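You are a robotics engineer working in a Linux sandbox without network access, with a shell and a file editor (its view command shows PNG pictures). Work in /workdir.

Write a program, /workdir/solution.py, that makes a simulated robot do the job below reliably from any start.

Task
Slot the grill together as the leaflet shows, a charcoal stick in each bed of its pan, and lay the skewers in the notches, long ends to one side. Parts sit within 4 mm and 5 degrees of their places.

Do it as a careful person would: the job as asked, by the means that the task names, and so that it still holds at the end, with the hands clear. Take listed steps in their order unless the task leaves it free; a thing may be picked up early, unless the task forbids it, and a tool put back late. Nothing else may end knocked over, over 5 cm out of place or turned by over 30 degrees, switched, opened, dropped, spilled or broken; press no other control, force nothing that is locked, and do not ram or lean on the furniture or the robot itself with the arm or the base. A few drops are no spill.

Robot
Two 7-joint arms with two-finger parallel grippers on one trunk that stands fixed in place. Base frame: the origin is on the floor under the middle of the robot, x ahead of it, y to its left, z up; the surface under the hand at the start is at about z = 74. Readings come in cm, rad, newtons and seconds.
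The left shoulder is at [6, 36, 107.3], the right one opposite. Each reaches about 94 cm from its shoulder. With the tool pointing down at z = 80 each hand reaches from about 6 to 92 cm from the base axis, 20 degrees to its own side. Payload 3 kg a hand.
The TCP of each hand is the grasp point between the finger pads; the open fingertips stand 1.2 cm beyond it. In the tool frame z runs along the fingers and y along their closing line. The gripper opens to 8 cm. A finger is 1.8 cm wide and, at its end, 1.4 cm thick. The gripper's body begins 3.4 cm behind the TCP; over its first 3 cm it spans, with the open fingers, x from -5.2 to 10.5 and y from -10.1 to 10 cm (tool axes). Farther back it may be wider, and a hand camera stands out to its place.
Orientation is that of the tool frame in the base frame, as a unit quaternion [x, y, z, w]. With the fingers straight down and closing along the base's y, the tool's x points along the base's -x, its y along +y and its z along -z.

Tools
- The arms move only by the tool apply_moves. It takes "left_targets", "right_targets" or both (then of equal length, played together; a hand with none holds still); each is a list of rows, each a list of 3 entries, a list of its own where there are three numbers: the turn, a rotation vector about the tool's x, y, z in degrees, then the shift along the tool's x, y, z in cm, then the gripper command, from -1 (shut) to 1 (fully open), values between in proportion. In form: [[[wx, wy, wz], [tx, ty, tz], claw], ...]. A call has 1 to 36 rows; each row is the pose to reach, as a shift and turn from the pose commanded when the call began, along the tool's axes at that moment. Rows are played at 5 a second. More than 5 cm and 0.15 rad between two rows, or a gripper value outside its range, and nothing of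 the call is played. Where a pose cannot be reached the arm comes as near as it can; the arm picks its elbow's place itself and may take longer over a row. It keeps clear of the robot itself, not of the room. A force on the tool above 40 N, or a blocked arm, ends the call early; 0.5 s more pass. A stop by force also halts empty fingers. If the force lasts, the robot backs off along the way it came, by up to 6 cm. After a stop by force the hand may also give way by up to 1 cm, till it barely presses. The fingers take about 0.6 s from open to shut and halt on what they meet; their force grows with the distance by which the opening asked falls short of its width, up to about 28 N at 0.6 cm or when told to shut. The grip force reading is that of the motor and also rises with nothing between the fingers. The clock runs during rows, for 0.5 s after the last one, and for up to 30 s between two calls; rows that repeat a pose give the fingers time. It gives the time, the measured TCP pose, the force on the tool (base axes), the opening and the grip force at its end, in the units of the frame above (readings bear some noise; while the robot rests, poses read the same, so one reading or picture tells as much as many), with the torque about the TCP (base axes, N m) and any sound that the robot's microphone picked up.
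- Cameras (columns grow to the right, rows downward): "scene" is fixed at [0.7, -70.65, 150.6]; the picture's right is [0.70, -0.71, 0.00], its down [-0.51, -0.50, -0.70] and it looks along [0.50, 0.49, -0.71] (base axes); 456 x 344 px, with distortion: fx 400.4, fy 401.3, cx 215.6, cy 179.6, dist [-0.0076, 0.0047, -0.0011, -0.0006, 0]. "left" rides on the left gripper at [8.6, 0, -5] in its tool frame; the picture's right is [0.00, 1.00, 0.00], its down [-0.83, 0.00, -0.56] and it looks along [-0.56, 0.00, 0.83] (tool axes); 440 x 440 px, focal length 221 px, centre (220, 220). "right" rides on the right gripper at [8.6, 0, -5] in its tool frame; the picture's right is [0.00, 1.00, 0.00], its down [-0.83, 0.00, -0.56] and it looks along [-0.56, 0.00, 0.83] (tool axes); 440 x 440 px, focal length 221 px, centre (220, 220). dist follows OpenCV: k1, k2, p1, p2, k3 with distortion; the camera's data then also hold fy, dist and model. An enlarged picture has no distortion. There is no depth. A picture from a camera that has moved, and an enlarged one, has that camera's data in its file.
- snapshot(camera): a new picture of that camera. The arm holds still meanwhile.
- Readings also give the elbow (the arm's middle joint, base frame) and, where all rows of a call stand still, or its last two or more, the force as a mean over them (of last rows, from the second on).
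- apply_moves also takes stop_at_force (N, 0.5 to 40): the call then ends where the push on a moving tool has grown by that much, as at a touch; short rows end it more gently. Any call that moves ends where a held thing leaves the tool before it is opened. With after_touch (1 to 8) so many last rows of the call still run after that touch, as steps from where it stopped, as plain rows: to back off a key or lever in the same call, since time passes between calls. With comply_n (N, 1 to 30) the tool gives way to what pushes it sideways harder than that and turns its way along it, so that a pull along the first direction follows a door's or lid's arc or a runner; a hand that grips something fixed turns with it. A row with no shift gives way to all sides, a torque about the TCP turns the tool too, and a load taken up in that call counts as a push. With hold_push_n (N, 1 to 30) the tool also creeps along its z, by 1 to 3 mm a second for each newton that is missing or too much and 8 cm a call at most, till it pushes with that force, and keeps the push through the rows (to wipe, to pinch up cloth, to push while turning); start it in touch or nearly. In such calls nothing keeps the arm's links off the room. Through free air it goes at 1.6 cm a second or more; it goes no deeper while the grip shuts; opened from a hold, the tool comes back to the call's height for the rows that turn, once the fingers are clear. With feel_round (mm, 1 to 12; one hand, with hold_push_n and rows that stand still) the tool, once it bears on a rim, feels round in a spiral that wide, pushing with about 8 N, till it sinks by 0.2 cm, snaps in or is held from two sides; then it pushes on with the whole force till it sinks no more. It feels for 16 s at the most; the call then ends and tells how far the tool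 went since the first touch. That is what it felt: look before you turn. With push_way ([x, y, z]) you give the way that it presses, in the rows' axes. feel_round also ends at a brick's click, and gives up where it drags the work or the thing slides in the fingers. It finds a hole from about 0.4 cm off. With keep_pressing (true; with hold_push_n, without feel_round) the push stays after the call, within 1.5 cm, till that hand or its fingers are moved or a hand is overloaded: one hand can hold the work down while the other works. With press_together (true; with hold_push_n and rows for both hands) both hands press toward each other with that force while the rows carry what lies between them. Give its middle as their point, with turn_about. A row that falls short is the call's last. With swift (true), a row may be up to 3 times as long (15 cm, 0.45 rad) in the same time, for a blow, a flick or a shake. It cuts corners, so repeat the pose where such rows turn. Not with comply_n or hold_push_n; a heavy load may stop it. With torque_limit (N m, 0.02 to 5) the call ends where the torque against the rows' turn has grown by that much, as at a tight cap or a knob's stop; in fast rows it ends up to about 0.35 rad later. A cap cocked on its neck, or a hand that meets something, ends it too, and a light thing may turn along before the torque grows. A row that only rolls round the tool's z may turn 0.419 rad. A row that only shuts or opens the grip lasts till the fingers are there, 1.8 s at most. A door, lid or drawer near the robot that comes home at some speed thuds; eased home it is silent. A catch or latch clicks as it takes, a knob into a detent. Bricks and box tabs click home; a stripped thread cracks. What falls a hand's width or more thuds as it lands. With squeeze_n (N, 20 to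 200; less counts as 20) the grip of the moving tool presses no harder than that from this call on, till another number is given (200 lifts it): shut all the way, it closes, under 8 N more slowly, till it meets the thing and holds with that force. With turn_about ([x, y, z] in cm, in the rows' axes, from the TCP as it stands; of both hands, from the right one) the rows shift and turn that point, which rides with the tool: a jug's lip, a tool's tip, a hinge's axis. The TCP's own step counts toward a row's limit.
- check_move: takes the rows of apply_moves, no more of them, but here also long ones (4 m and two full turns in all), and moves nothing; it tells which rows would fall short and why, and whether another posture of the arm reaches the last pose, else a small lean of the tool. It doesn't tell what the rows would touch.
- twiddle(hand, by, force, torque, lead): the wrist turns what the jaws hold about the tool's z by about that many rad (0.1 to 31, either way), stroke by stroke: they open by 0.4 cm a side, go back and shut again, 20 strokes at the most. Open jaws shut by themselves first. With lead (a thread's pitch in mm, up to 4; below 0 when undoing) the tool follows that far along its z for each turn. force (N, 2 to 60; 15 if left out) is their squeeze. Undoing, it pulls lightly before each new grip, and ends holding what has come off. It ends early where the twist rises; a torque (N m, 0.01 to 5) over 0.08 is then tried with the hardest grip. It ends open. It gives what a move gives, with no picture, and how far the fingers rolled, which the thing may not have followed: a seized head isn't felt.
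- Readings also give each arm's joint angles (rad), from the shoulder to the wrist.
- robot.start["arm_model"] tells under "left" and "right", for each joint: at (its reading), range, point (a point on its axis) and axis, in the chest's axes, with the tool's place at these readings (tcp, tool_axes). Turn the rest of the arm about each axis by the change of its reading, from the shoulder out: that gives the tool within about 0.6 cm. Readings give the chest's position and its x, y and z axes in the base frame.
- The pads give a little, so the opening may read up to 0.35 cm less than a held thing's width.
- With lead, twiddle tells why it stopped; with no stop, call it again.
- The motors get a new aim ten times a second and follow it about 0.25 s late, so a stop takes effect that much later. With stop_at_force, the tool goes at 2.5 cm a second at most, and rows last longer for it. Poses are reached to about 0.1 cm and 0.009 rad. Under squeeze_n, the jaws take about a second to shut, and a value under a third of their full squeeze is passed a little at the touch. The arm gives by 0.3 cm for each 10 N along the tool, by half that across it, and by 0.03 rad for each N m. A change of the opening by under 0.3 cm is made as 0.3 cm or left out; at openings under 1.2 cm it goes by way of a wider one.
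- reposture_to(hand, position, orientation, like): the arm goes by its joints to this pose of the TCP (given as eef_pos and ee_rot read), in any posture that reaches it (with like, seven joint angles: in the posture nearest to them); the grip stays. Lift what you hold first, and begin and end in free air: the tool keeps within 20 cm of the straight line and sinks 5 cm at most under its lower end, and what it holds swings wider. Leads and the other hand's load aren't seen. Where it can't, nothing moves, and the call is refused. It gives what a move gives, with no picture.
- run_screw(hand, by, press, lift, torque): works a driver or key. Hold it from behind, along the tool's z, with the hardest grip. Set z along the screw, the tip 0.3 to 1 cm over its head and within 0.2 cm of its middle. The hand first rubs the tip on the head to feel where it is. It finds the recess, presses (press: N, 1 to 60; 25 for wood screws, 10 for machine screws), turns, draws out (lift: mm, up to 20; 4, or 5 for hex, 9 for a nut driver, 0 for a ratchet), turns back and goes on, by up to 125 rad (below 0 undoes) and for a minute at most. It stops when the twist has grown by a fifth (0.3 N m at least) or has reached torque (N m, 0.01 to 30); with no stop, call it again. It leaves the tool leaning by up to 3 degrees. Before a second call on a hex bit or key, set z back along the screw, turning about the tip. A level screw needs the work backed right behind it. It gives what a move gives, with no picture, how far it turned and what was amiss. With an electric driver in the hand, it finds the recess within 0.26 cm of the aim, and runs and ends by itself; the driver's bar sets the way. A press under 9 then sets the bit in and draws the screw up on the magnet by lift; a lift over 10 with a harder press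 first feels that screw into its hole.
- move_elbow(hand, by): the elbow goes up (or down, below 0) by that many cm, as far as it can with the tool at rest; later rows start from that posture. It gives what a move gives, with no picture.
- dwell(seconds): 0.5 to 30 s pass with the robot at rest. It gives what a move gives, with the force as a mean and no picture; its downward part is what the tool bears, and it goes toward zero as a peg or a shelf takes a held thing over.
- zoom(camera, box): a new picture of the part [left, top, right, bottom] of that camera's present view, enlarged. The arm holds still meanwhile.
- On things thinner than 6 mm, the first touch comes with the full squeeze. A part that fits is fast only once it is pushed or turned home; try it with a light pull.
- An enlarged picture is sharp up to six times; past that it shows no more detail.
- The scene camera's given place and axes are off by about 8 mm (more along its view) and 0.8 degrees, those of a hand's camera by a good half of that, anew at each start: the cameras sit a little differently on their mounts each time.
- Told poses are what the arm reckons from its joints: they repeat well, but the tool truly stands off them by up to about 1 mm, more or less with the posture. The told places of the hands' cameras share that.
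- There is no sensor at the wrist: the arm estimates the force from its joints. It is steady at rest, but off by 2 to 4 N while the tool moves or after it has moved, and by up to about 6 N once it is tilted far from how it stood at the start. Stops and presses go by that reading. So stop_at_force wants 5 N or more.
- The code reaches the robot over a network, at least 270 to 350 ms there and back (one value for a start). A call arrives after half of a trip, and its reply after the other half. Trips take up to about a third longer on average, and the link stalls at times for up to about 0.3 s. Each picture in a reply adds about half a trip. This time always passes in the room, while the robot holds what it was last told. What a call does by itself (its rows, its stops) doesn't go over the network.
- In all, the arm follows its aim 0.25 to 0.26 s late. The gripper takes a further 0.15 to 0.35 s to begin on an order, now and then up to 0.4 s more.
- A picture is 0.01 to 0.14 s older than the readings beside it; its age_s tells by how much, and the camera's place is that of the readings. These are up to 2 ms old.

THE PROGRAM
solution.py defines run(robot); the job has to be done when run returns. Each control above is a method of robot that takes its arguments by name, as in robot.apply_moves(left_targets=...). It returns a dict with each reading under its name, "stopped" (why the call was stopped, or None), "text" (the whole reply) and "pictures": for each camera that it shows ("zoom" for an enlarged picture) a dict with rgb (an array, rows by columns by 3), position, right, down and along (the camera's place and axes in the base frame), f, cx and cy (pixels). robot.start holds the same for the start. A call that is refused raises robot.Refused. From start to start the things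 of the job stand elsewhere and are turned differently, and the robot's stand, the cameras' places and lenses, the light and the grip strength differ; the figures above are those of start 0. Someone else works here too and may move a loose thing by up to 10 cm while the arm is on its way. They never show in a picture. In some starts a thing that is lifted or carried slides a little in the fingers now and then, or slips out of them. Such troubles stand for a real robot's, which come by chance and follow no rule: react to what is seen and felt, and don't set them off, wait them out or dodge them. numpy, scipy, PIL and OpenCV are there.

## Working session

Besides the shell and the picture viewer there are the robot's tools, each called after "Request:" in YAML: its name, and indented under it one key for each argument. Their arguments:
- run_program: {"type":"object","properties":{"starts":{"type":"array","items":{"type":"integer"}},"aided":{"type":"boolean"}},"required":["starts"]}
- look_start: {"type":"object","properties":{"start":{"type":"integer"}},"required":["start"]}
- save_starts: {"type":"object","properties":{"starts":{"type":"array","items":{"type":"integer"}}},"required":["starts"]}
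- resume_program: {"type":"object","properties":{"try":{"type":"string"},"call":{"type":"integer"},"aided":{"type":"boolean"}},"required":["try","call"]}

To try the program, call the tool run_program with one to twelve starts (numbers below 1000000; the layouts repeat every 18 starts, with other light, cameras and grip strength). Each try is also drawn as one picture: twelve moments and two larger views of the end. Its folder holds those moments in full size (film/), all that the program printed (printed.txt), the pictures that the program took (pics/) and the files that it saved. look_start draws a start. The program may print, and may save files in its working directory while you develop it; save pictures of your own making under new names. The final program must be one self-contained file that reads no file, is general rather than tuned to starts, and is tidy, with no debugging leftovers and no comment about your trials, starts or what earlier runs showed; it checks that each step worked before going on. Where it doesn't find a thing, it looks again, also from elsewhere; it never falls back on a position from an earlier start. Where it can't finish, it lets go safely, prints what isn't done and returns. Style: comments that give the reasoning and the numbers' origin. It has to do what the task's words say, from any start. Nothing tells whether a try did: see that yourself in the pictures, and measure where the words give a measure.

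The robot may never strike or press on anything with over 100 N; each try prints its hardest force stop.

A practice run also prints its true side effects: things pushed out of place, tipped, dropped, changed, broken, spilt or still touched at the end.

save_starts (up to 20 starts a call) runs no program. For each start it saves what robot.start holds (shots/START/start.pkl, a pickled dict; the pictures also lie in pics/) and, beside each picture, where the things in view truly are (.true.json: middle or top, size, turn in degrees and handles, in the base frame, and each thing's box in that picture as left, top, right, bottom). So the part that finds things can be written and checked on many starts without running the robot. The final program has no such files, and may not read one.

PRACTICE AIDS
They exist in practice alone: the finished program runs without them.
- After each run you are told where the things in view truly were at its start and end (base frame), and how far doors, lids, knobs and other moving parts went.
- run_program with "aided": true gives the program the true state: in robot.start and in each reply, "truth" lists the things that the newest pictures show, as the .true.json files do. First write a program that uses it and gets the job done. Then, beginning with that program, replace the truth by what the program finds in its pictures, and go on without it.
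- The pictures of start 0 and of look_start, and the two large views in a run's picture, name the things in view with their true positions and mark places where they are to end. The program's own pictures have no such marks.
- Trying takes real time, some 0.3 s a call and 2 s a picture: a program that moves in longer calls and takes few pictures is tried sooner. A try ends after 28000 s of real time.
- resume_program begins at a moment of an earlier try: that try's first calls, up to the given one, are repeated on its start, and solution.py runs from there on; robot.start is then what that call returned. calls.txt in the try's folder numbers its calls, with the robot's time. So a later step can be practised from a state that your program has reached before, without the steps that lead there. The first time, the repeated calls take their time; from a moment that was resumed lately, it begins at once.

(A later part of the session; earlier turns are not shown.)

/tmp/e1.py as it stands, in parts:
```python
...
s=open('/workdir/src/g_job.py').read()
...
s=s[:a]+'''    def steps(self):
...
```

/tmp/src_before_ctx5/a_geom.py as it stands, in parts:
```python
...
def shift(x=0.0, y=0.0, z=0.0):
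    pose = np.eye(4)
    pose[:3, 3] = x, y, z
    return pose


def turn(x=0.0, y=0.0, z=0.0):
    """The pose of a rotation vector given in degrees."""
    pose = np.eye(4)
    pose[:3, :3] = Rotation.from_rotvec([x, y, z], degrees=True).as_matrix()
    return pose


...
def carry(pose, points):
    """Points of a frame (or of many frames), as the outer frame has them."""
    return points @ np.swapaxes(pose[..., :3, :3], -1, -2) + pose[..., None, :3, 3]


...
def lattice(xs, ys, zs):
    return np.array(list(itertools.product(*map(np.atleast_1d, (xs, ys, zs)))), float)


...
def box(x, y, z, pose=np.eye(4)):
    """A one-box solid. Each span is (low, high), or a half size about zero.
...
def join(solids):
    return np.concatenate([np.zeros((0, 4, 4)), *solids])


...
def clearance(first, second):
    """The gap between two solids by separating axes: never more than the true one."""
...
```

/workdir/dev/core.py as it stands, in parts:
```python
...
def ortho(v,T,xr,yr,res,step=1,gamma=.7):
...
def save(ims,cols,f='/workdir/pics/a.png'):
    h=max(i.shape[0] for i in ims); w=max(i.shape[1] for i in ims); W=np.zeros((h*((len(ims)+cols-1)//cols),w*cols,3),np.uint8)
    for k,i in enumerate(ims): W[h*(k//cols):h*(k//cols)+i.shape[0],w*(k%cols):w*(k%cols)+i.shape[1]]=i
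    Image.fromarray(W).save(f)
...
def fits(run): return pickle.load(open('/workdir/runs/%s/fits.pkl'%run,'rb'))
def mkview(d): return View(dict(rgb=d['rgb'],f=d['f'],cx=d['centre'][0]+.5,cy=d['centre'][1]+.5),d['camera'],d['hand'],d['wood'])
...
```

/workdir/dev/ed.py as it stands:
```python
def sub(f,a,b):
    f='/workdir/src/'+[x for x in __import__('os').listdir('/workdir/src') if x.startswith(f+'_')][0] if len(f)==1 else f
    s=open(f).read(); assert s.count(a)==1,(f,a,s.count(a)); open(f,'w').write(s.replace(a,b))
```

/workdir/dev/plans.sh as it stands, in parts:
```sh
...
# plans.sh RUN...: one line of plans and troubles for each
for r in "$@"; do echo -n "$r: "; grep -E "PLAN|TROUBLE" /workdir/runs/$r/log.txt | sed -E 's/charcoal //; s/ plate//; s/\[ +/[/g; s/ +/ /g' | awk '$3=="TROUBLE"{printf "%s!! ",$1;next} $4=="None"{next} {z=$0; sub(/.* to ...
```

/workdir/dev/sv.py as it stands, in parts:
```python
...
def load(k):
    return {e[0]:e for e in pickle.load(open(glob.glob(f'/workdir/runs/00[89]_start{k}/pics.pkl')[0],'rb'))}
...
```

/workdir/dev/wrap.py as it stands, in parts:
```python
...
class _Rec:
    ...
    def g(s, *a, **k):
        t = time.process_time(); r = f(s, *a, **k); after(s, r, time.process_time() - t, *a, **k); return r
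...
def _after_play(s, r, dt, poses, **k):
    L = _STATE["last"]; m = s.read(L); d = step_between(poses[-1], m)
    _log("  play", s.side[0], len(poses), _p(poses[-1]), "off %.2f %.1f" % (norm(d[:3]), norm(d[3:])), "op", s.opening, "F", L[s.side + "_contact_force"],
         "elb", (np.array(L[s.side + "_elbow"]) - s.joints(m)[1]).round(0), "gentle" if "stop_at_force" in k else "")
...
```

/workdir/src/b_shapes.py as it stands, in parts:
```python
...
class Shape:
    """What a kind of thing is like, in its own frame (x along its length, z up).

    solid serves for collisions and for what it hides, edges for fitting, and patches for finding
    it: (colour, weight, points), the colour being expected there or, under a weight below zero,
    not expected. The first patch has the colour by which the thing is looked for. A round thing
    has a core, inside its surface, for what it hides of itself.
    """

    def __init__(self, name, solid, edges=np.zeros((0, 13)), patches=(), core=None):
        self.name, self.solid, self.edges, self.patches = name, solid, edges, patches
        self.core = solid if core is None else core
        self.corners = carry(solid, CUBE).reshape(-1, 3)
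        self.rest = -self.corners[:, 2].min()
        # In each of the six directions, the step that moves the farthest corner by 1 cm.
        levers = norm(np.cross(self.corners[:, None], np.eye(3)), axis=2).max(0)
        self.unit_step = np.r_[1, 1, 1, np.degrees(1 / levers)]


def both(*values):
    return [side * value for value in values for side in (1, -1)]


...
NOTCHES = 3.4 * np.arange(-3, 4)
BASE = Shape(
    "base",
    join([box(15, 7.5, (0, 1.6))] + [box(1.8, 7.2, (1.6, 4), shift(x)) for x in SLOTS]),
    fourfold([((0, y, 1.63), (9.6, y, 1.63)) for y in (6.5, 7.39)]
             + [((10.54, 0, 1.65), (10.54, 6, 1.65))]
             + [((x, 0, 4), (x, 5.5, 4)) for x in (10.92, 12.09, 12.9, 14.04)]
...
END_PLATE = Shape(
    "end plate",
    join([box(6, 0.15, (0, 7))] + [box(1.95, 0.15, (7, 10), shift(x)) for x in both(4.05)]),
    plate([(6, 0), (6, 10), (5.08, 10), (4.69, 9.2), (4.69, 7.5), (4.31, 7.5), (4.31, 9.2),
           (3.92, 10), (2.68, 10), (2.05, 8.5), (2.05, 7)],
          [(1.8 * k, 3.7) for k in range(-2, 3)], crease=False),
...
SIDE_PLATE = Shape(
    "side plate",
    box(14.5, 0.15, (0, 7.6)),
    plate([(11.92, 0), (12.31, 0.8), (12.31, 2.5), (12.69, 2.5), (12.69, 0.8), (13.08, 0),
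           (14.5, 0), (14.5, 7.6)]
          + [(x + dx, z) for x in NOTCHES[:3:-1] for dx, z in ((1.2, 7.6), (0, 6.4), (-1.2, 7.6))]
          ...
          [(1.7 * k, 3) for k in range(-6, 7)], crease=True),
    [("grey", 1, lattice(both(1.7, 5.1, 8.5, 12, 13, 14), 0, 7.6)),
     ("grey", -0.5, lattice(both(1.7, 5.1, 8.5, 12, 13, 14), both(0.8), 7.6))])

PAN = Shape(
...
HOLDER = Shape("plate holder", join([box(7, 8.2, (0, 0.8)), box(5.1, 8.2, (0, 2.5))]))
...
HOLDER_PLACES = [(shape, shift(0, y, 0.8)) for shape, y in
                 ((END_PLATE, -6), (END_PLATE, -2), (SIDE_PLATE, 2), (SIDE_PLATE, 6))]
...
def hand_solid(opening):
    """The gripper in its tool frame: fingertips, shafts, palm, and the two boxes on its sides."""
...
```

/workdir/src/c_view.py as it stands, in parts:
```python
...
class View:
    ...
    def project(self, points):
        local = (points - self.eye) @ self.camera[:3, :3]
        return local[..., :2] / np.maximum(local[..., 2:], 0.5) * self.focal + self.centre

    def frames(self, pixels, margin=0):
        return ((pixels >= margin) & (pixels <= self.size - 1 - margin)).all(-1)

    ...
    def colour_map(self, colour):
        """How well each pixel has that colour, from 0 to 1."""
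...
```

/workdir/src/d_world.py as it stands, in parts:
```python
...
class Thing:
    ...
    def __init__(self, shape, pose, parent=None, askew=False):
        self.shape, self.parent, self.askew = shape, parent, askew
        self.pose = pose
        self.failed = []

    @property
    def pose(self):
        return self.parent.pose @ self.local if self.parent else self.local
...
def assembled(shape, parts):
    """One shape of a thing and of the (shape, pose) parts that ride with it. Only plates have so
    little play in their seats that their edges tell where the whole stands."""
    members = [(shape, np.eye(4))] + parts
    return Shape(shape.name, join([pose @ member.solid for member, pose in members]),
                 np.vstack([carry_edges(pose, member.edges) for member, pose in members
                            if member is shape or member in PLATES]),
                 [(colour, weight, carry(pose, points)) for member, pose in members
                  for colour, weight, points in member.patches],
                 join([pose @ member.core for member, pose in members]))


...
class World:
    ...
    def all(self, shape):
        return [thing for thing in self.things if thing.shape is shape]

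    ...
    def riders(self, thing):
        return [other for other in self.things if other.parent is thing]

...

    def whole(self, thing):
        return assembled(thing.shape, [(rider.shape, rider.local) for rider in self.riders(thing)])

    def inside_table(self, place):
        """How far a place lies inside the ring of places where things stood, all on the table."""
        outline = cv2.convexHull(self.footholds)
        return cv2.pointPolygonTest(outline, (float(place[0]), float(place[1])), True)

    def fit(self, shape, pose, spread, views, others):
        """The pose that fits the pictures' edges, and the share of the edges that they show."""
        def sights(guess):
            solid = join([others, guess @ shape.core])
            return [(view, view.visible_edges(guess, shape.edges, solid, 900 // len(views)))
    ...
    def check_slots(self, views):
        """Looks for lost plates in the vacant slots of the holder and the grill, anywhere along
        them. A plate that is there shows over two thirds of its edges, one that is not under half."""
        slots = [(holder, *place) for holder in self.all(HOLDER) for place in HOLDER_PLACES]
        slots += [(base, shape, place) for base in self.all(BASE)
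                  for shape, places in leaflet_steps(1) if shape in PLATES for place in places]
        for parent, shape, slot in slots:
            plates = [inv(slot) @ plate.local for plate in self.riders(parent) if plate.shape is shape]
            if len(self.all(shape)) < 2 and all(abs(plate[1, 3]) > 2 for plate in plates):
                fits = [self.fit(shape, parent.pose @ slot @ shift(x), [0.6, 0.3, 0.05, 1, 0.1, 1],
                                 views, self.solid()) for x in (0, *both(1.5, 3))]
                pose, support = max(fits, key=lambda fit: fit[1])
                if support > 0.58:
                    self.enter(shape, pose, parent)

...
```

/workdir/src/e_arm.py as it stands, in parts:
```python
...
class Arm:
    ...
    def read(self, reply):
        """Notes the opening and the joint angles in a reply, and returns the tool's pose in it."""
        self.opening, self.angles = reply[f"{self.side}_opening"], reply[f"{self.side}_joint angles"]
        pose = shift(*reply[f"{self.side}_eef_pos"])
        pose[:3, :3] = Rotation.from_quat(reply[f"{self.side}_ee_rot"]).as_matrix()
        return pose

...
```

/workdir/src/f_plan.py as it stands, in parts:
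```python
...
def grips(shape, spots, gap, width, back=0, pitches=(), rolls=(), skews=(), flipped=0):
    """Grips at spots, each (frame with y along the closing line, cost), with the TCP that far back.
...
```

View /workdir/pics/a.png

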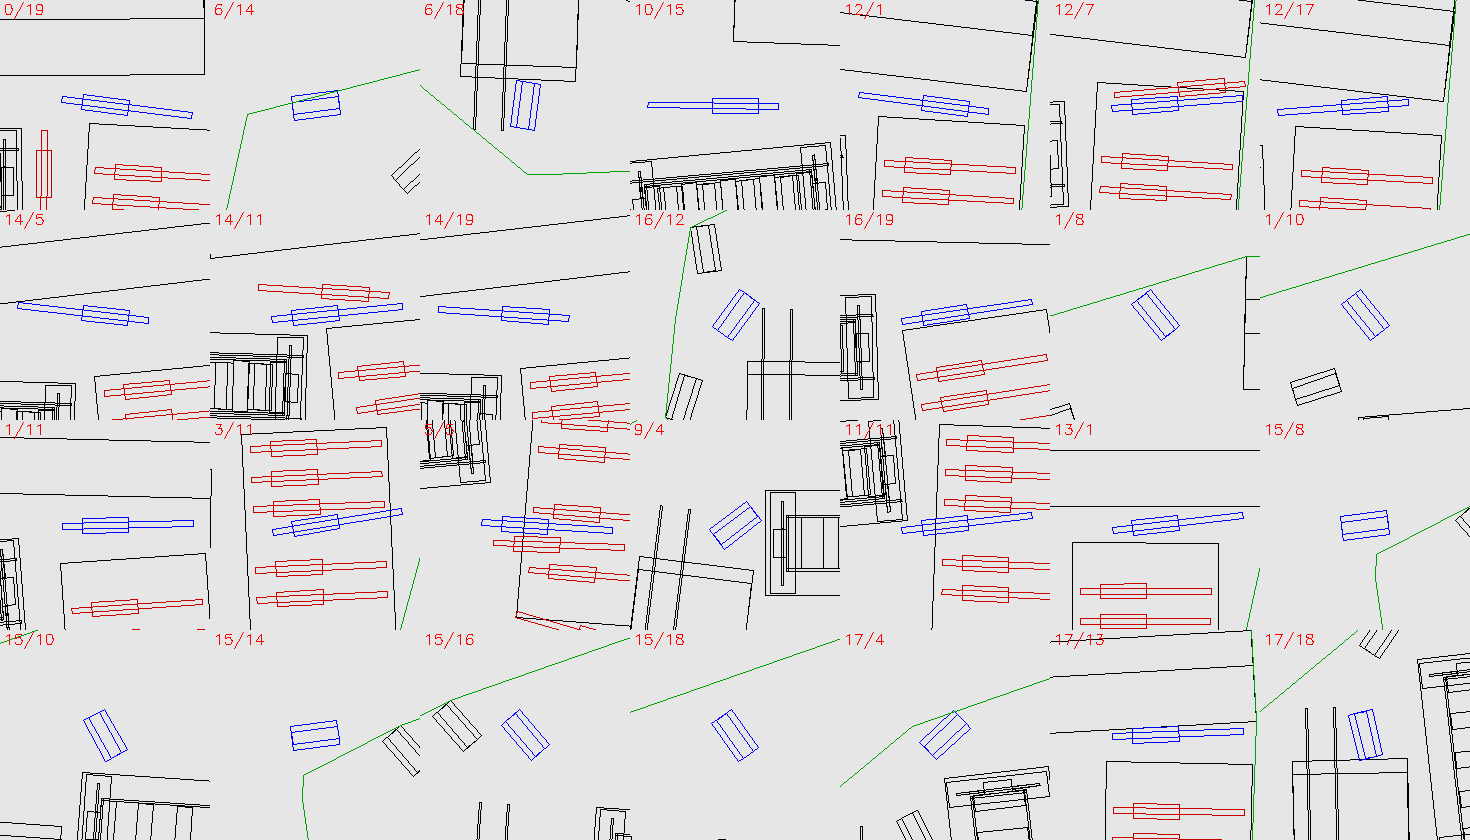

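```bash
cd /workdir; ls runs | tr '\n' ' '; echo; python - <<'E'
exec(open('/workdir/dev/core.py').read())
for d in sorted(glob.glob('/workdir/runs/0[12]*_start*')):
    try: st,calls=pickle.load(open(d+'/rec.pkl','rb'))
    except Exception as e: continue
    prev=None; held=False; out=[]
    last={}
    for n,(name,kw,r) in enumerate(calls):
        T=r.get('truth')
        if name=='apply_moves' and 'squeeze_n' in kw: gripped=np.array(r[('left' if 'left_targets' in kw else 'right')+'_eef_pos']); last.setdefault('g',[]).append(gripped)
        if not T: continue
        for t in T:
            nm=t['name']; c=np.array(t['centre']); L=last.setdefault(nm,[])
            if c[2]<78 and not any(norm(c-x)<1.5 for x in L):
                if n>30 and nm in('charcoal stick','pork skewer','charcoal pan','grill base'):
                    x=min(L,key=lambda x:norm(x-c)) if L else c
                    if not any(norm(g[:2]-x[:2])<9 for g in last.get('g',[])[-1:]): out.append('%s#%d %s->%s y%d'%(nm.split()[1],n,x[:2].round(0),c[:2].round(0),t['yaw']))
                L.append(c)
    if out: print(d[-11:],'; '.join(out)[:300])
E
```

```text
002_start1 003_start0 004_start0 005_start12 005_start4 006_start13 007_start13 008_start0 008_start1 008_start2 008_start3 008_start4 008_start5 008_start6 008_start7 008_start8 009_start10 009_start11 009_start12 009_start13 009_start14 009_start15 009_start16 009_start17 009_start9 010_start2 011_start2 012_start10 012_start12 012_start2 012_start3 013_start2 014_start15 015_start15 016_start1 016_start15 016_start17 016_start3 016_start6 016_start9 017_start15 017_start18 017_start20 017_start3 017_start6 017_start9 018_start22 018_start23 018_start25 018_start26 018_start28 018_start29 018_start31 018_start32 018_start34 018_start6 019_start23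 019_start26 019_start3 019_start6 020_start20 020_start22 020_start23 020_start25 020_start28 020_start6 021_start6 022_start6 023_start1 023_start10 023_start4 023_start8 024_start20 025_start13 025_start2 025_start7 025_start8 026_start36 026_start37 026_start38 026_start39 026_start40 026_start41 
/011_start2 pan#82 [49. -9.]->[49. -9.] y83
012_start10 skewer#37 [ 66. -46.]->[ 72. -30.] y90; skewer#40 [ 72. -30.]->[ 72. -30.] y90; pan#102 [47. -6.]->[47. -6.] y-87; stick#142 [43. 13.]->[43. 13.] y-109
012_start12 pan#81 [40.  7.]->[40.  7.] y-87; stick#154 [53. 50.]->[60. 45.] y-90; stick#157 [60. 45.]->[60. 45.] y-90; skewer#326 [ 30. -30.]->[ 30. -30.] y4
/012_start2 pan#87 [49. -9.]->[49. -9.] y83; stick#102 [57. 32.]->[62. 30.] y5
/012_start3 stick#63 [81. 19.]->[78.  6.] y0; stick#66 [78.  6.]->[78.  6.] y0; pan#101 [48.  6.]->[48.  6.] y-93; stick#119 [81. 19.]->[81. 19.] y144; stick#156 [78.  6.]->[83.  3.] y1; stick#157 [83.  3.]->[86.  2.] y1
/016_start1 stick#34 [86.  6.]->[86.  6.] y-73; stick#38 [83. 39.]->[69. 39.] y119; stick#41 [69. 39.]->[69. 39.] y120; skewer#96 [ 66. -35.]->[ 71. -35.] y4; pan#100 [47. -2.]->[47. -2.] y-107
016_start15 stick#32 [93. 18.]->[94. 17.] y93
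016_start17 base#37 [74. -0.]->[66.  3.] y-174; base#38 [66.  3.]->[67.  3.] y-174; stick#56 [48. -5.]->[ 45. -24.] y30; stick#59 [ 45. -24.]->[ 45. -24.] y30; stick#73 [48. -5.]->[72. -9.] y90; stick#76 [72. -9.]->[72. -9.] y90; pan#137 [ 62. -19.]->[ 62. -19.] y172; stick#209 [72. -9.]->[ 69. -18.] y90; stick
/016_start3 stick#35 [81. 19.]->[78.  6.] y150; stick#38 [78.  6.]->[78.  6.] y150; pan#100 [48.  6.]->[48.  6.] y-93
/016_start6 base#39 [ 75. -12.]->[ 70. -10.] y-119; pan#99 [ 49. -14.]->[ 49. -14.] y-94; pan#150 [ 49. -14.]->[44. -9.] y137; pan#175 [44. -9.]->[44. -9.] y137; stick#237 [89. 25.]->[75. 27.] y-60; stick#240 [75. 27.]->[75. 27.] y-60; stick#271 [75. 27.]->[82. 24.] y-161; stick#295 [61. 32.]->[63. 29.] y141; s
/016_start9 base#36 [76.  5.]->[74.  5.] y-90
017_start15 stick#35 [93. 18.]->[94. 17.] y96; stick#41 [88. 48.]->[75. 44.] y-22; pan#96 [56.  0.]->[56.  0.] y-106; stick#156 [88. 48.]->[84. 45.] y0; skewer#268 [ 76. -32.]->[ 86. -33.] y8
017_start18 skewer#37 [ 30. -18.]->[30.  1.] y-60; skewer#88 [ 56. -50.]->[ 61. -50.] y-3; pan#92 [ 41. -14.]->[ 41. -14.] y-96; stick#114 [60. 36.]->[60. 35.] y-92; stick#132 [77.  0.]->[77.  0.] y138; stick#152 [60. 36.]->[60. 33.] y-90; stick#188 [32. 14.]->[42. -9.] y-30; stick#199 [42. -9.]->[42. -9.] y-31
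017_start20 pan#80 [49. -9.]->[49. -9.] y84; skewer#255 [ 69. -42.]->[ 72. -43.] y-5
/017_start3 stick#36 [81. 19.]->[78.  6.] y151; pan#92 [48.  6.]->[48.  6.] y-93; stick#153 [81. 19.]->[81. 19.] y144; skewer#370 [ 43. -29.]->[ 43. -29.] y83; skewer#374 [ 52. -27.]->[42. 26.] y-31; skewer#386 [42. 26.]->[42. 26.] y-57
/017_start6 base#37 [ 75. -12.]->[ 71. -10.] y-119; pan#96 [ 49. -14.]->[ 49. -14.] y-94; stick#187 [89. 25.]->[75. 27.] y-60; stick#218 [75. 27.]->[75. 27.] y155; stick#224 [83.  4.]->[82.  4.] y164; stick#243 [61. 32.]->[63. 29.] y125
/017_start9 base#35 [76.  5.]->[74.  5.] y-90; stick#114 [68. 56.]->[68. 56.] y-87
018_start22 skewer#37 [ 50. -24.]->[ 50. -24.] y83; skewer#41 [ 50. -24.]->[75. 12.] y90; pan#100 [39. -6.]->[39. -6.] y-90; stick#126 [70.  2.]->[70.  2.] y-130; stick#169 [38. 42.]->[38. 42.] y-173; stick#192 [50. 44.]->[51. 45.] y-60; skewer#273 [75. 12.]->[75. 12.] y90; skewer#406 [ 31. -25.]->[ 31. -25.] y
018_start26 pan#85 [ 33. -14.]->[ 33. -14.] y-88; skewer#241 [ 53. -47.]->[ 54. -50.] y-2; skewer#290 [ 42. -24.]->[ 43. -24.] y178
018_start29 pan#80 [40.  1.]->[40.  1.] y80; stick#149 [53. 38.]->[57. 42.] y90; stick#186 [53. 38.]->[51. 42.] y120; skewer#429 [ 31. -25.]->[ 31. -25.] y-1
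018_start31 stick#39 [71.  5.]->[ 81. -12.] y-90; pan#96 [ 49. -15.]->[ 49. -15.] y-90; skewer#114 [ 68. -45.]->[ 72. -45.] y0; stick#121 [ 81. -12.]->[ 81. -12.] y-102; stick#164 [60. 33.]->[60. 33.] y77; stick#188 [60. 33.]->[60. 30.] y-30
020_start28 skewer#43 [ 66. -46.]->[ 72. -30.] y90
/020_start6 stick#33 [83.  4.]->[91.  7.] y-129; base#80 [ 75. -12.]->[74. -8.] y-119
025_start13 stick#82 [45. 25.]->[45.  6.] y120; stick#322 [60. 33.]->[57. 30.] y-30
/025_start7 skewer#612 [ 49. -32.]->[ 45. -10.] y-120
/025_start8 stick#170 [67.  9.]->[70. 12.] y-165
026_start36 skewer#42 [ 30. -18.]->[30.  1.] y-60; stick#166 [60. 35.]->[60. 33.] y-90
026_start37 stick#45 [47. 39.]->[60. 39.] y120
026_start38 skewer#86 [ 69. -42.]->[ 74. -42.] y-5; stick#101 [57. 32.]->[64. 29.] y3
026_start39 stick#41 [81. 19.]->[78.  6.] y151
026_start41 skewer#63 [ 67. -34.]->[ 72. -34.] y-5
```

```bash
cd /workdir; cat dev/fault.py; cat dev/ask.py | head -40; python - <<'E'
exec(open('/workdir/dev/core.py').read())
import collections
A=collections.defaultdict(list)
for d in sorted(glob.glob('/workdir/runs/02[06]_start*')):
    try: st,calls=pickle.load(open(d+'/rec.pkl','rb'))
    except Exception as e: continue
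    nm=None
    plans=[(int(l.split()[0][1:]),' '.join(l.split()[4:6])) for l in open(d+'/log.txt') if ' PLAN ' in l and 'None' not in l]
    for n,(name,kw,r) in enumerate(calls[:-1]):
        if name=='apply_moves' and 'squeeze_n' in kw:
            h='left' if 'left_targets' in kw else 'right'; nm=[p for k,p in plans if k<=n][-1]
            A[nm.replace(' cost','')].append(calls[n+1][2][h+'_contact_force'][2])
for k,v in A.items(): print(k,len(v),np.round(np.mean(v),2),np.round(np.std(v),2))
E
```

```text
# ================================================================ fault injection
_put = Job.put
_F = {"rng": None, "count": {}}
_RATES = {"pan": (1.0, 1), "base": (0.7, 1), "charcoal stick": (0.4, 2), "skewer": (0.4, 3), "end plate": (0.15, 1), "side plate": (0.15, 1)}
def _faulty_put(job, arm, target):
    thing = arm.held; name = thing.shape.name
    if _F["rng"] is None: _F["rng"] = np.random.default_rng(int(abs(arm.robot.start["left_eef_pos"][0]) * 100) + _SEED)
    rng = _F["rng"]; rate, most = _RATES[name]
    if _F["count"].get(name, 0) < most and rng.uniform() < rate and arm.origin[1] is not job.world.base and close(arm.pose, arm.origin[0], 8, 10):
        _F["count"][name] = _F["count"].get(name, 0) + 1
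        way = unit(((target @ inv(thing.local))[:3, 3] - arm.pose[:3, 3]) * [1, 1, 0])
        if thing.shape in PLATES: goal = shift(z=rng.uniform(4, 12)) @ arm.origin[0]
        else:
            goal = shift(*(way * rng.uniform(0, _FAR) + rng.normal(size=3) * [2, 2, 0] + UP * rng.uniform(3, 12))) @ arm.origin[0] @ turn(*rng.normal(size=3) * [6, 6, 15])
            goal = job.planner.clear_of_all(arm, shift(z=-2) @ goal)
        if np.isfinite(arm.strain(goal)):
            job.send(arm, goal); _log("INJECT", name, _p(thing.pose)); print("(drop %s)" % name, end=" ")
            arm.set_gap(arm.grip.width + 0.35); arm.set_gap(arm.grip.width + 2); arm.play([shift(z=3) @ arm.pose] * 2); arm.set_gap(0); arm.move(arm.pose)
    _put(job, arm, target)
Job.put = _faulty_put
exec(open('/workdir/dev/core.py').read())
FS=fits('020_start20'); G=[f for f in FS if f['n']<=100 and len(f['views'])==8][-1]
views=[mkview(v) for v in G['views']]; W=World(); W.things=[Thing(SH[a],p) for a,p in G['things'] if a!='pan']
shape=PAN; near=np.array([48.7,-9.2]); masks=W.masks(views)
for seed in range(5):
    rng=np.random.default_rng(seed); t0=time.time()
    tilts=steps_to_poses(rng.normal(size=(300,6))*[0,0,0,30,8,0])
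    low=lambda poses: carry(poses,shape.corners)[...,2].min(-1)
    rests=steps_to_poses(np.outer(TABLE-low(tilts),np.eye(6)[2]))@tilts
    allowed=lambda poses:(norm(poses[:,:2,3]-near,axis=1)<20)&(abs(low(poses)-TABLE-.7)<1.3)
    g=likeliest_pose(shape,rests,np.array([1,1,.5,.5,.5,1]),views,masks,allowed,rng)
    print(step_between(np.eye(4),g),'%.2f'%likeness(shape,g,views,masks),'%.1f'%(time.time()-t0))
    for sc in (1,2):
        p,s=W.fit(shape,g,sc*np.array([.5,.5,.5,6,2,2]),views,W.solid())
        print('   ',carry(p,np.array([[0,0,1.2]]))[0],p[:3,2],'%.2f %.2f'%(s,likeness(shape,p,views,masks)),low(p))
ims=[]
for v in views[:3]+views[4:7]:
    im=overlay(v,[(shape,p)],join([W.solid(),p@shape.solid]),3); c=(v.project(p[None,:3,3])[0]*3).astype(int); c=np.clip(c,200,1120); ims.append(im[c[1]-200:c[1]+200,c[0]-200:c[0]+200])
save(ims,3)
end plate 25 -3.08 1.09
pan 12 -3.79 0.88
skewer 73 -0.63 0.97
charcoal stick 52 -1.24 1.13
side plate 20 -5.06 1.72
base 1 -6.9 0.0
```

```bash
cd /workdir; cat > /tmp/d.py <<'E'
exec(open('/workdir/dev/core.py').read())
def full(g): return join([hand_solid(g),box(4.5,4.5,(-26,-10))])
P=turn(x=90)@turn(z=0)
for shape,spots,takes in ((SIDE_PLATE,[shift(3.4,0,3.65)],[(x,z) for x in (0,-1.2,-1.7,-2.5) for z in (5.4,6)]),(END_PLATE,[shift(0,0,3.5)],[(x,z) for x in (-3.3,-4,-4.8) for z in (7,7.5,8,8.5)])):
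    pin=grips(shape,[(s@turn(x=90),0) for s in spots],8,7.3,1.05,pitches=(8,))
    for p in pin:
        out=[]
        for x,z in takes:
            for g in grips(shape,[(shift(x,0,z),0)],3,.28,pitches=(10,20,30)):
                c=min(clearance(p.hold@shift(z=-b)@full(8),g.hold@shift(z=-a)@full(3)) for a,b in((0,0),(4,0),(0,4)))
                if c>0.4: out.append((x,z,round(np.degrees(np.arcsin(g.hold[0,2]))),int(np.sign(g.hold[0,0])),round(float(c),1)))
        print(shape.name,p.hold[:3,0].round(2),p.hold[:3,2].round(2),out[:14])
E
python /tmp/d.py
```

```text
side plate [-1.  0.  0.] [ 0.  1. -0.] [(-1.2, 5.4, 20, 1, 0.9), (-1.2, 6, 20, 1, 0.9), (-1.7, 5.4, 20, 1, 1.0), (-1.7, 6, 10, 1, 0.5), (-1.7, 6, 20, 1, 1.4), (-2.5, 5.4, 10, 1, 0.5), (-2.5, 5.4, 20, 1, 1.2), (-2.5, 6, 10, 1, 1.0), (-2.5, 6, 20, 1, 1.4)]
side plate [-0.99 -0.14  0.  ] [-0.14  0.99 -0.  ] [(0, 5.4, 20, 1, 0.5), (0, 6, 20, 1, 0.5), (-1.2, 5.4, 20, 1, 1.2), (-1.2, 6, 10, 1, 0.8), (-1.2, 6, 20, 1, 1.6), (-1.7, 5.4, 20, 1, 1.3), (-1.7, 6, 10, 1, 1.0), (-1.7, 6, 20, 1, 1.6), (-2.5, 5.4, 10, 1, 0.5), (-2.5, 5.4, 20, 1, 1.6), (-2.5, 6, 10, 1, 1.1), (-2.5, 6, 20, 1, 1.6)]
side plate [-0.99  0.14 -0.  ] [ 0.14  0.99 -0.  ] [(-2.5, 6, 20, 1, 0.7)]
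side plate [ 1. -0. -0.] [ 0.  1. -0.] [(-1.2, 5.4, 20, 1, 0.5), (-1.2, 6, 20, 1, 0.9), (-1.7, 5.4, 20, 1, 0.7), (-1.7, 6, 10, 1, 0.5), (-1.7, 6, 20, 1, 1.3), (-2.5, 5.4, 10, 1, 0.5), (-2.5, 5.4, 20, 1, 1.0), (-2.5, 6, 10, 1, 1.0), (-2.5, 6, 20, 1, 1.5)]
side plate [ 0.99 -0.14 -0.  ] [ 0.14  0.99 -0.  ] [(-2.5, 5.4, 20, 1, 0.5), (-2.5, 6, 20, 1, 0.7)]
side plate [ 0.99  0.14 -0.  ] [-0.14  0.99 -0.  ] [(0, 5.4, 20, 1, 0.4), (0, 6, 20, 1, 0.5), (-1.2, 5.4, 20, 1, 0.8), (-1.2, 6, 10, 1, 0.8), (-1.2, 6, 20, 1, 1.4), (-1.7, 5.4, 20, 1, 1.0), (-1.7, 6, 10, 1, 1.0), (-1.7, 6, 20, 1, 1.5), (-2.5, 5.4, 10, 1, 0.5), (-2.5, 5.4, 20, 1, 1.3), (-2.5, 6, 10, 1, 1.1), (-2.5, 6, 20, 1, 1.6)]
end plate [-1.  0.  0.] [ 0.  1. -0.] [(-3.3, 8, 30, -1, 0.5), (-3.3, 8, 30, 1, 0.5), (-3.3, 8.5, 30, -1, 0.5), (-3.3, 8.5, 30, 1, 0.5), (-4, 7.5, 30, -1, 0.4), (-4, 7.5, 30, 1, 1.2), (-4, 8, 30, -1, 0.9), (-4, 8, 30, 1, 1.2), (-4, 8.5, 30, -1, 0.9), (-4, 8.5, 30, 1, 1.2), (-4.8, 7, 30, -1, 0.7), (-4.8, 7, 30, 1, 1.6), (-4.8, 7.5, 30, -1, 0.8), (-4.8, 7.5, 20, 1, 1.1)]
end plate [-0.99 -0.14  0.  ] [-0.14  0.99 -0.  ] [(-3.3, 8, 30, -1, 0.8), (-3.3, 8, 30, 1, 0.8), (-3.3, 8.5, 30, -1, 0.8), (-3.3, 8.5, 30, 1, 0.8), (-4, 7.5, 30, -1, 0.7), (-4, 7.5, 20, 1, 1.1), (-4, 7.5, 30, 1, 1.6), (-4, 8, 30, -1, 1.2), (-4, 8, 20, 1, 1.1), (-4, 8, 30, 1, 1.5), (-4, 8.5, 20, -1, 0.8), (-4, 8.5, 30, -1, 1.5), (-4, 8.5, 20, 1, 1.1), (-4, 8.5, 30, 1, 1.5)]
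end plate [-0.99  0.14 -0.  ] [ 0.14  0.99 -0.  ] [(-4.8, 7, 30, 1, 0.5), (-4.8, 7.5, 30, -1, 0.5), (-4.8, 7.5, 30, 1, 0.5), (-4.8, 8, 30, -1, 0.5), (-4.8, 8, 30, 1, 0.5), (-4.8, 8.5, 30, -1, 0.5), (-4.8, 8.5, 30, 1, 0.5)]
end plate [ 1. -0. -0.] [ 0.  1. -0.] [(-3.3, 8, 30, -1, 0.5), (-3.3, 8, 30, 1, 0.5), (-3.3, 8.5, 30, -1, 0.5), (-3.3, 8.5, 30, 1, 0.5), (-4, 7.5, 30, -1, 0.4), (-4, 7.5, 30, 1, 1.2), (-4, 8, 30, -1, 0.9), (-4, 8, 30, 1, 1.2), (-4, 8.5, 30, -1, 0.9), (-4, 8.5, 30, 1, 1.2), (-4.8, 7, 30, -1, 0.7), (-4.8, 7, 30, 1, 1.6), (-4.8, 7.5, 30, -1, 0.8), (-4.8, 7.5, 20, 1, 1.1)]
end plate [ 0.99 -0.14 -0.  ] [ 0.14  0.99 -0.  ] [(-4.8, 7, 30, 1, 0.5), (-4.8, 7.5, 30, -1, 0.5), (-4.8, 7.5, 30, 1, 0.5), (-4.8, 8, 30, -1, 0.5), (-4.8, 8, 30, 1, 0.5), (-4.8, 8.5, 30, -1, 0.5), (-4.8, 8.5, 30, 1, 0.5)]
end plate [ 0.99  0.14 -0.  ] [-0.14  0.99 -0.  ] [(-3.3, 8, 30, -1, 0.8), (-3.3, 8, 30, 1, 0.8), (-3.3, 8.5, 30, -1, 0.8), (-3.3, 8.5, 30, 1, 0.8), (-4, 7.5, 30, -1, 0.7), (-4, 7.5, 20, 1, 1.1), (-4, 7.5, 30, 1, 1.6), (-4, 8, 30, -1, 1.2), (-4, 8, 20, 1, 1.1), (-4, 8, 30, 1, 1.5), (-4, 8.5, 20, -1, 0.8), (-4, 8.5, 30, -1, 1.5), (-4, 8.5, 20, 1, 1.1), (-4, 8.5, 30, 1, 1.5)]
```

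```bash
cd /workdir; cat > /tmp/d.py <<'E'
exec(open('/workdir/dev/core.py').read())
FS=fits('026_start36'); G=[f for f in FS if f['n']<=303 and len(f['views'])>8][-1]
views=[mkview(v) for v in G['views']]; T=shift(67.8,-16.5,74.3)@turn(z=-91); ims=[]
for v in views:
    if v.frames(v.project(T[None,:3,3]))[0]:
        a=ortho(v,T,(-18,18),(-7,7),.12,0,1); w=v.rgb; v.rgb=np.repeat(255*v.colour_map('grey')[...,None],3,2); ims.append(np.vstack([a,ortho(v,T,(-18,18),(-7,7),.12,0,1)])); v.rgb=w
save(ims,5)
E
python /tmp/d.py
```

```text
(no output)
```

View /workdir/pics/a.png

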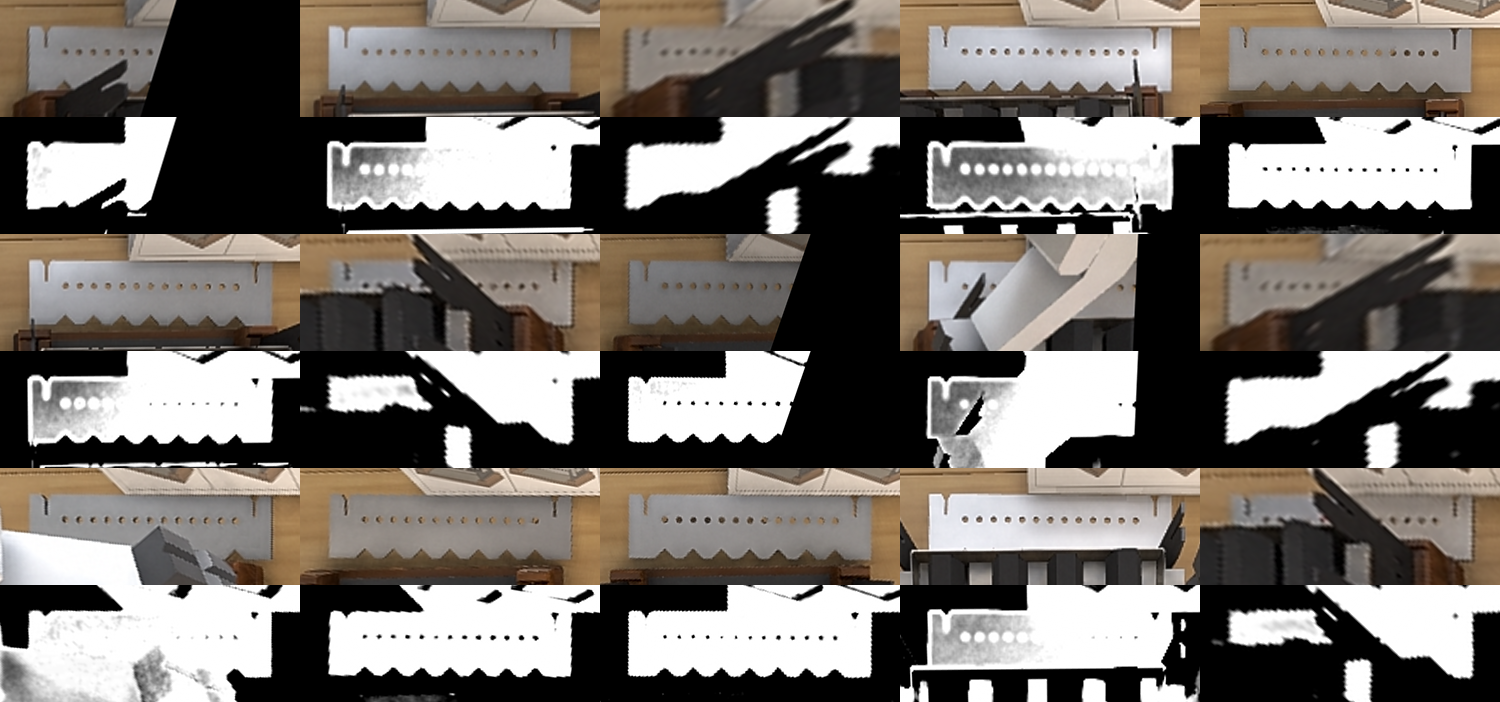

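```bash
cd /workdir; cp -r src dev/src_026; python - <<'E'
exec(open('/workdir/dev/ed.py').read())
# ---- shapes
sub('b','''    has a core, inside its surface, for what it hides of itself.
    """

    def __init__(self, name, solid, edges=np.zeros((0, 13)), patches=(), core=None):
        self.name, self.solid, self.edges, self.patches = name, solid, edges, patches
        self.core = solid if core is None else core
''','''    has a core, inside its surface, for what it hides of itself. standing has the patches of a
    thing that looks different in its slot.
    """

    def __init__(self, name, solid, edges=np.zeros((0, 13)), patches=(), core=None, standing=None):
        self.name, self.solid, self.edges, self.patches = name, solid, edges, patches
        self.core = solid if core is None else core
        self.standing = standing or patches
''')
sub('b','''    [("grey", 1, lattice(both(1.7, 5.1, 8.5, 12, 13, 14), 0, 7.6)),
     ("grey", -0.5, lattice(both(1.7, 5.1, 8.5, 12, 13, 14), both(0.8), 7.6))])
''','''    [("grey", 1, lattice(both(1.7, 5.1, 8.5, 11.6, 13.8), 0, (0.7, 4.5, 6.9))),
     ("grey", -0.4, np.vstack([lattice(both(3, 9), 0, (-1, 8.6)), lattice(both(15.5), 0, (2, 6))])),
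     ("grey", -0.3, lattice(NOTCHES, 0, 7.3))],
    # Upright, its faces mirror the table, and only its top edge is grey.
    standing=[("grey", weight, lattice(both(1.7, 5.1, 8.5, 12, 13, 14), y, 7.6))
              for weight, y in ((1, 0), (-0.5, both(0.8)))])
''')
# ---- world
sub('d','''        self.failed = []

    @property
    def pose(self):''','''        # The grips that have failed on it, and a factor on how far it may be off its place.
        self.failed, self.slack = [], 1

    @property
    def pose(self):''')
sub('d','''                 [(colour, weight, carry(pose, points)) for member, pose in members
                  for colour, weight, points in member.patches],''','''                 [(colour, weight, carry(pose, points)) for member, pose in members
                  for colour, weight, points in member.standing],''')
sub('d','''    def whole(self, thing):
        return assembled(thing.shape, [(rider.shape, rider.local) for rider in self.riders(thing)])
''','''    def whole(self, thing):
        return assembled(thing.shape, [(rider.shape, rider.local) for rider in self.riders(thing)])

    def vacant_slots(self):
        """(parent, shape, pose) of the slots for plates in the holder and the grill that hold none."""
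        slots = [(holder, *place) for holder in self.all(HOLDER) for place in HOLDER_PLACES]
        slots += [(base, shape, place) for base in self.all(BASE)
                  for shape, places in leaflet_steps(1) if shape in PLATES for place in places]
        return [(parent, shape, parent.pose @ slot) for parent, shape, slot in slots
                if all(abs((inv(slot) @ plate.local)[1, 3]) > 2
                       for plate in self.riders(parent) if plate.shape is shape)]
''')
sub('d','''        slots = [(holder, *place) for holder in self.all(HOLDER) for place in HOLDER_PLACES]
        slots += [(base, shape, place) for base in self.all(BASE)
                  for shape, places in leaflet_steps(1) if shape in PLATES for place in places]
        for parent, shape, slot in slots:
            plates = [inv(slot) @ plate.local for plate in self.riders(parent) if plate.shape is shape]
            if len(self.all(shape)) < 2 and all(abs(plate[1, 3]) > 2 for plate in plates):
                fits = [self.fit(shape, parent.pose @ slot @ shift(x), [0.6, 0.3, 0.05, 1, 0.1, 1],
''','''        for parent, shape, slot in self.vacant_slots():
            if len(self.all(shape)) < 2:
                fits = [self.fit(shape, slot @ shift(x), [0.6, 0.3, 0.05, 1, 0.1, 1],
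''')
E
sed -n '/def masks/,/def lose/p' src/d_world.py >/dev/null; cat > /tmp/d.py <<'E'
exec(open('/workdir/dev/core.py').read())
for r in sorted(glob.glob('/workdir/runs/02[056]_start*')):
    L=[l for l in open(r+'/log.txt') if 'SEARCH' in l]
    if L: print(r[-11:],len(L),' '.join(L[0].split())[:150])
E
python /tmp/d.py
```

```text
025_start13 12 #65 t159 SEARCH base [ 70.76 -15.84 74.01] y-90.7 up [0.01 0. 1. ] merit 1.64 err [-0.01 0.17 0.01] 1.3s
/025_start2 19 #109 t268 SEARCH pan [ 54.11 -10.69 74.61] y95.6 up [-0.19 -0.02 0.98] merit 1.71 err [ 0.18 0.08 -0.21] 1.2s
/025_start7 6 #138 t337 SEARCH pan [54.37 2.32 76.02] y86.6 up [-0.07 -0.15 0.99] merit 1.66 err [-0.32 0.05 -0.1 ] 1.3s
/025_start8 5 #107 t264 SEARCH pan [ 39.31 -11.34 76.23] y-135.2 up [-0.13 -0.13 0.98] merit 1.74 err [ 0.06 -0.1 -0.09] 1.2s
026_start37 1 #147 t360 SEARCH charcoal stick [82.78 39.5 75.34] y174.4 up [0.01 0.01 1. ] merit 1.91 err [-0.02 -0. -0.16] 0.8s
026_start38 1 #120 t309 SEARCH charcoal stick [63.93 29.3 75.28] y-87.1 up [ 0.06 -0.02 1. ] merit 1.92 err [ 0.03 -0. -0.22] 0.6s
026_start39 4 #292 t720 SEARCH skewer [ 65.28 -23.36 76.38] y-83.3 up [ 0. -0.01 1. ] merit 1.79 err [0.15 0.21 0.23] 1.1s
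```

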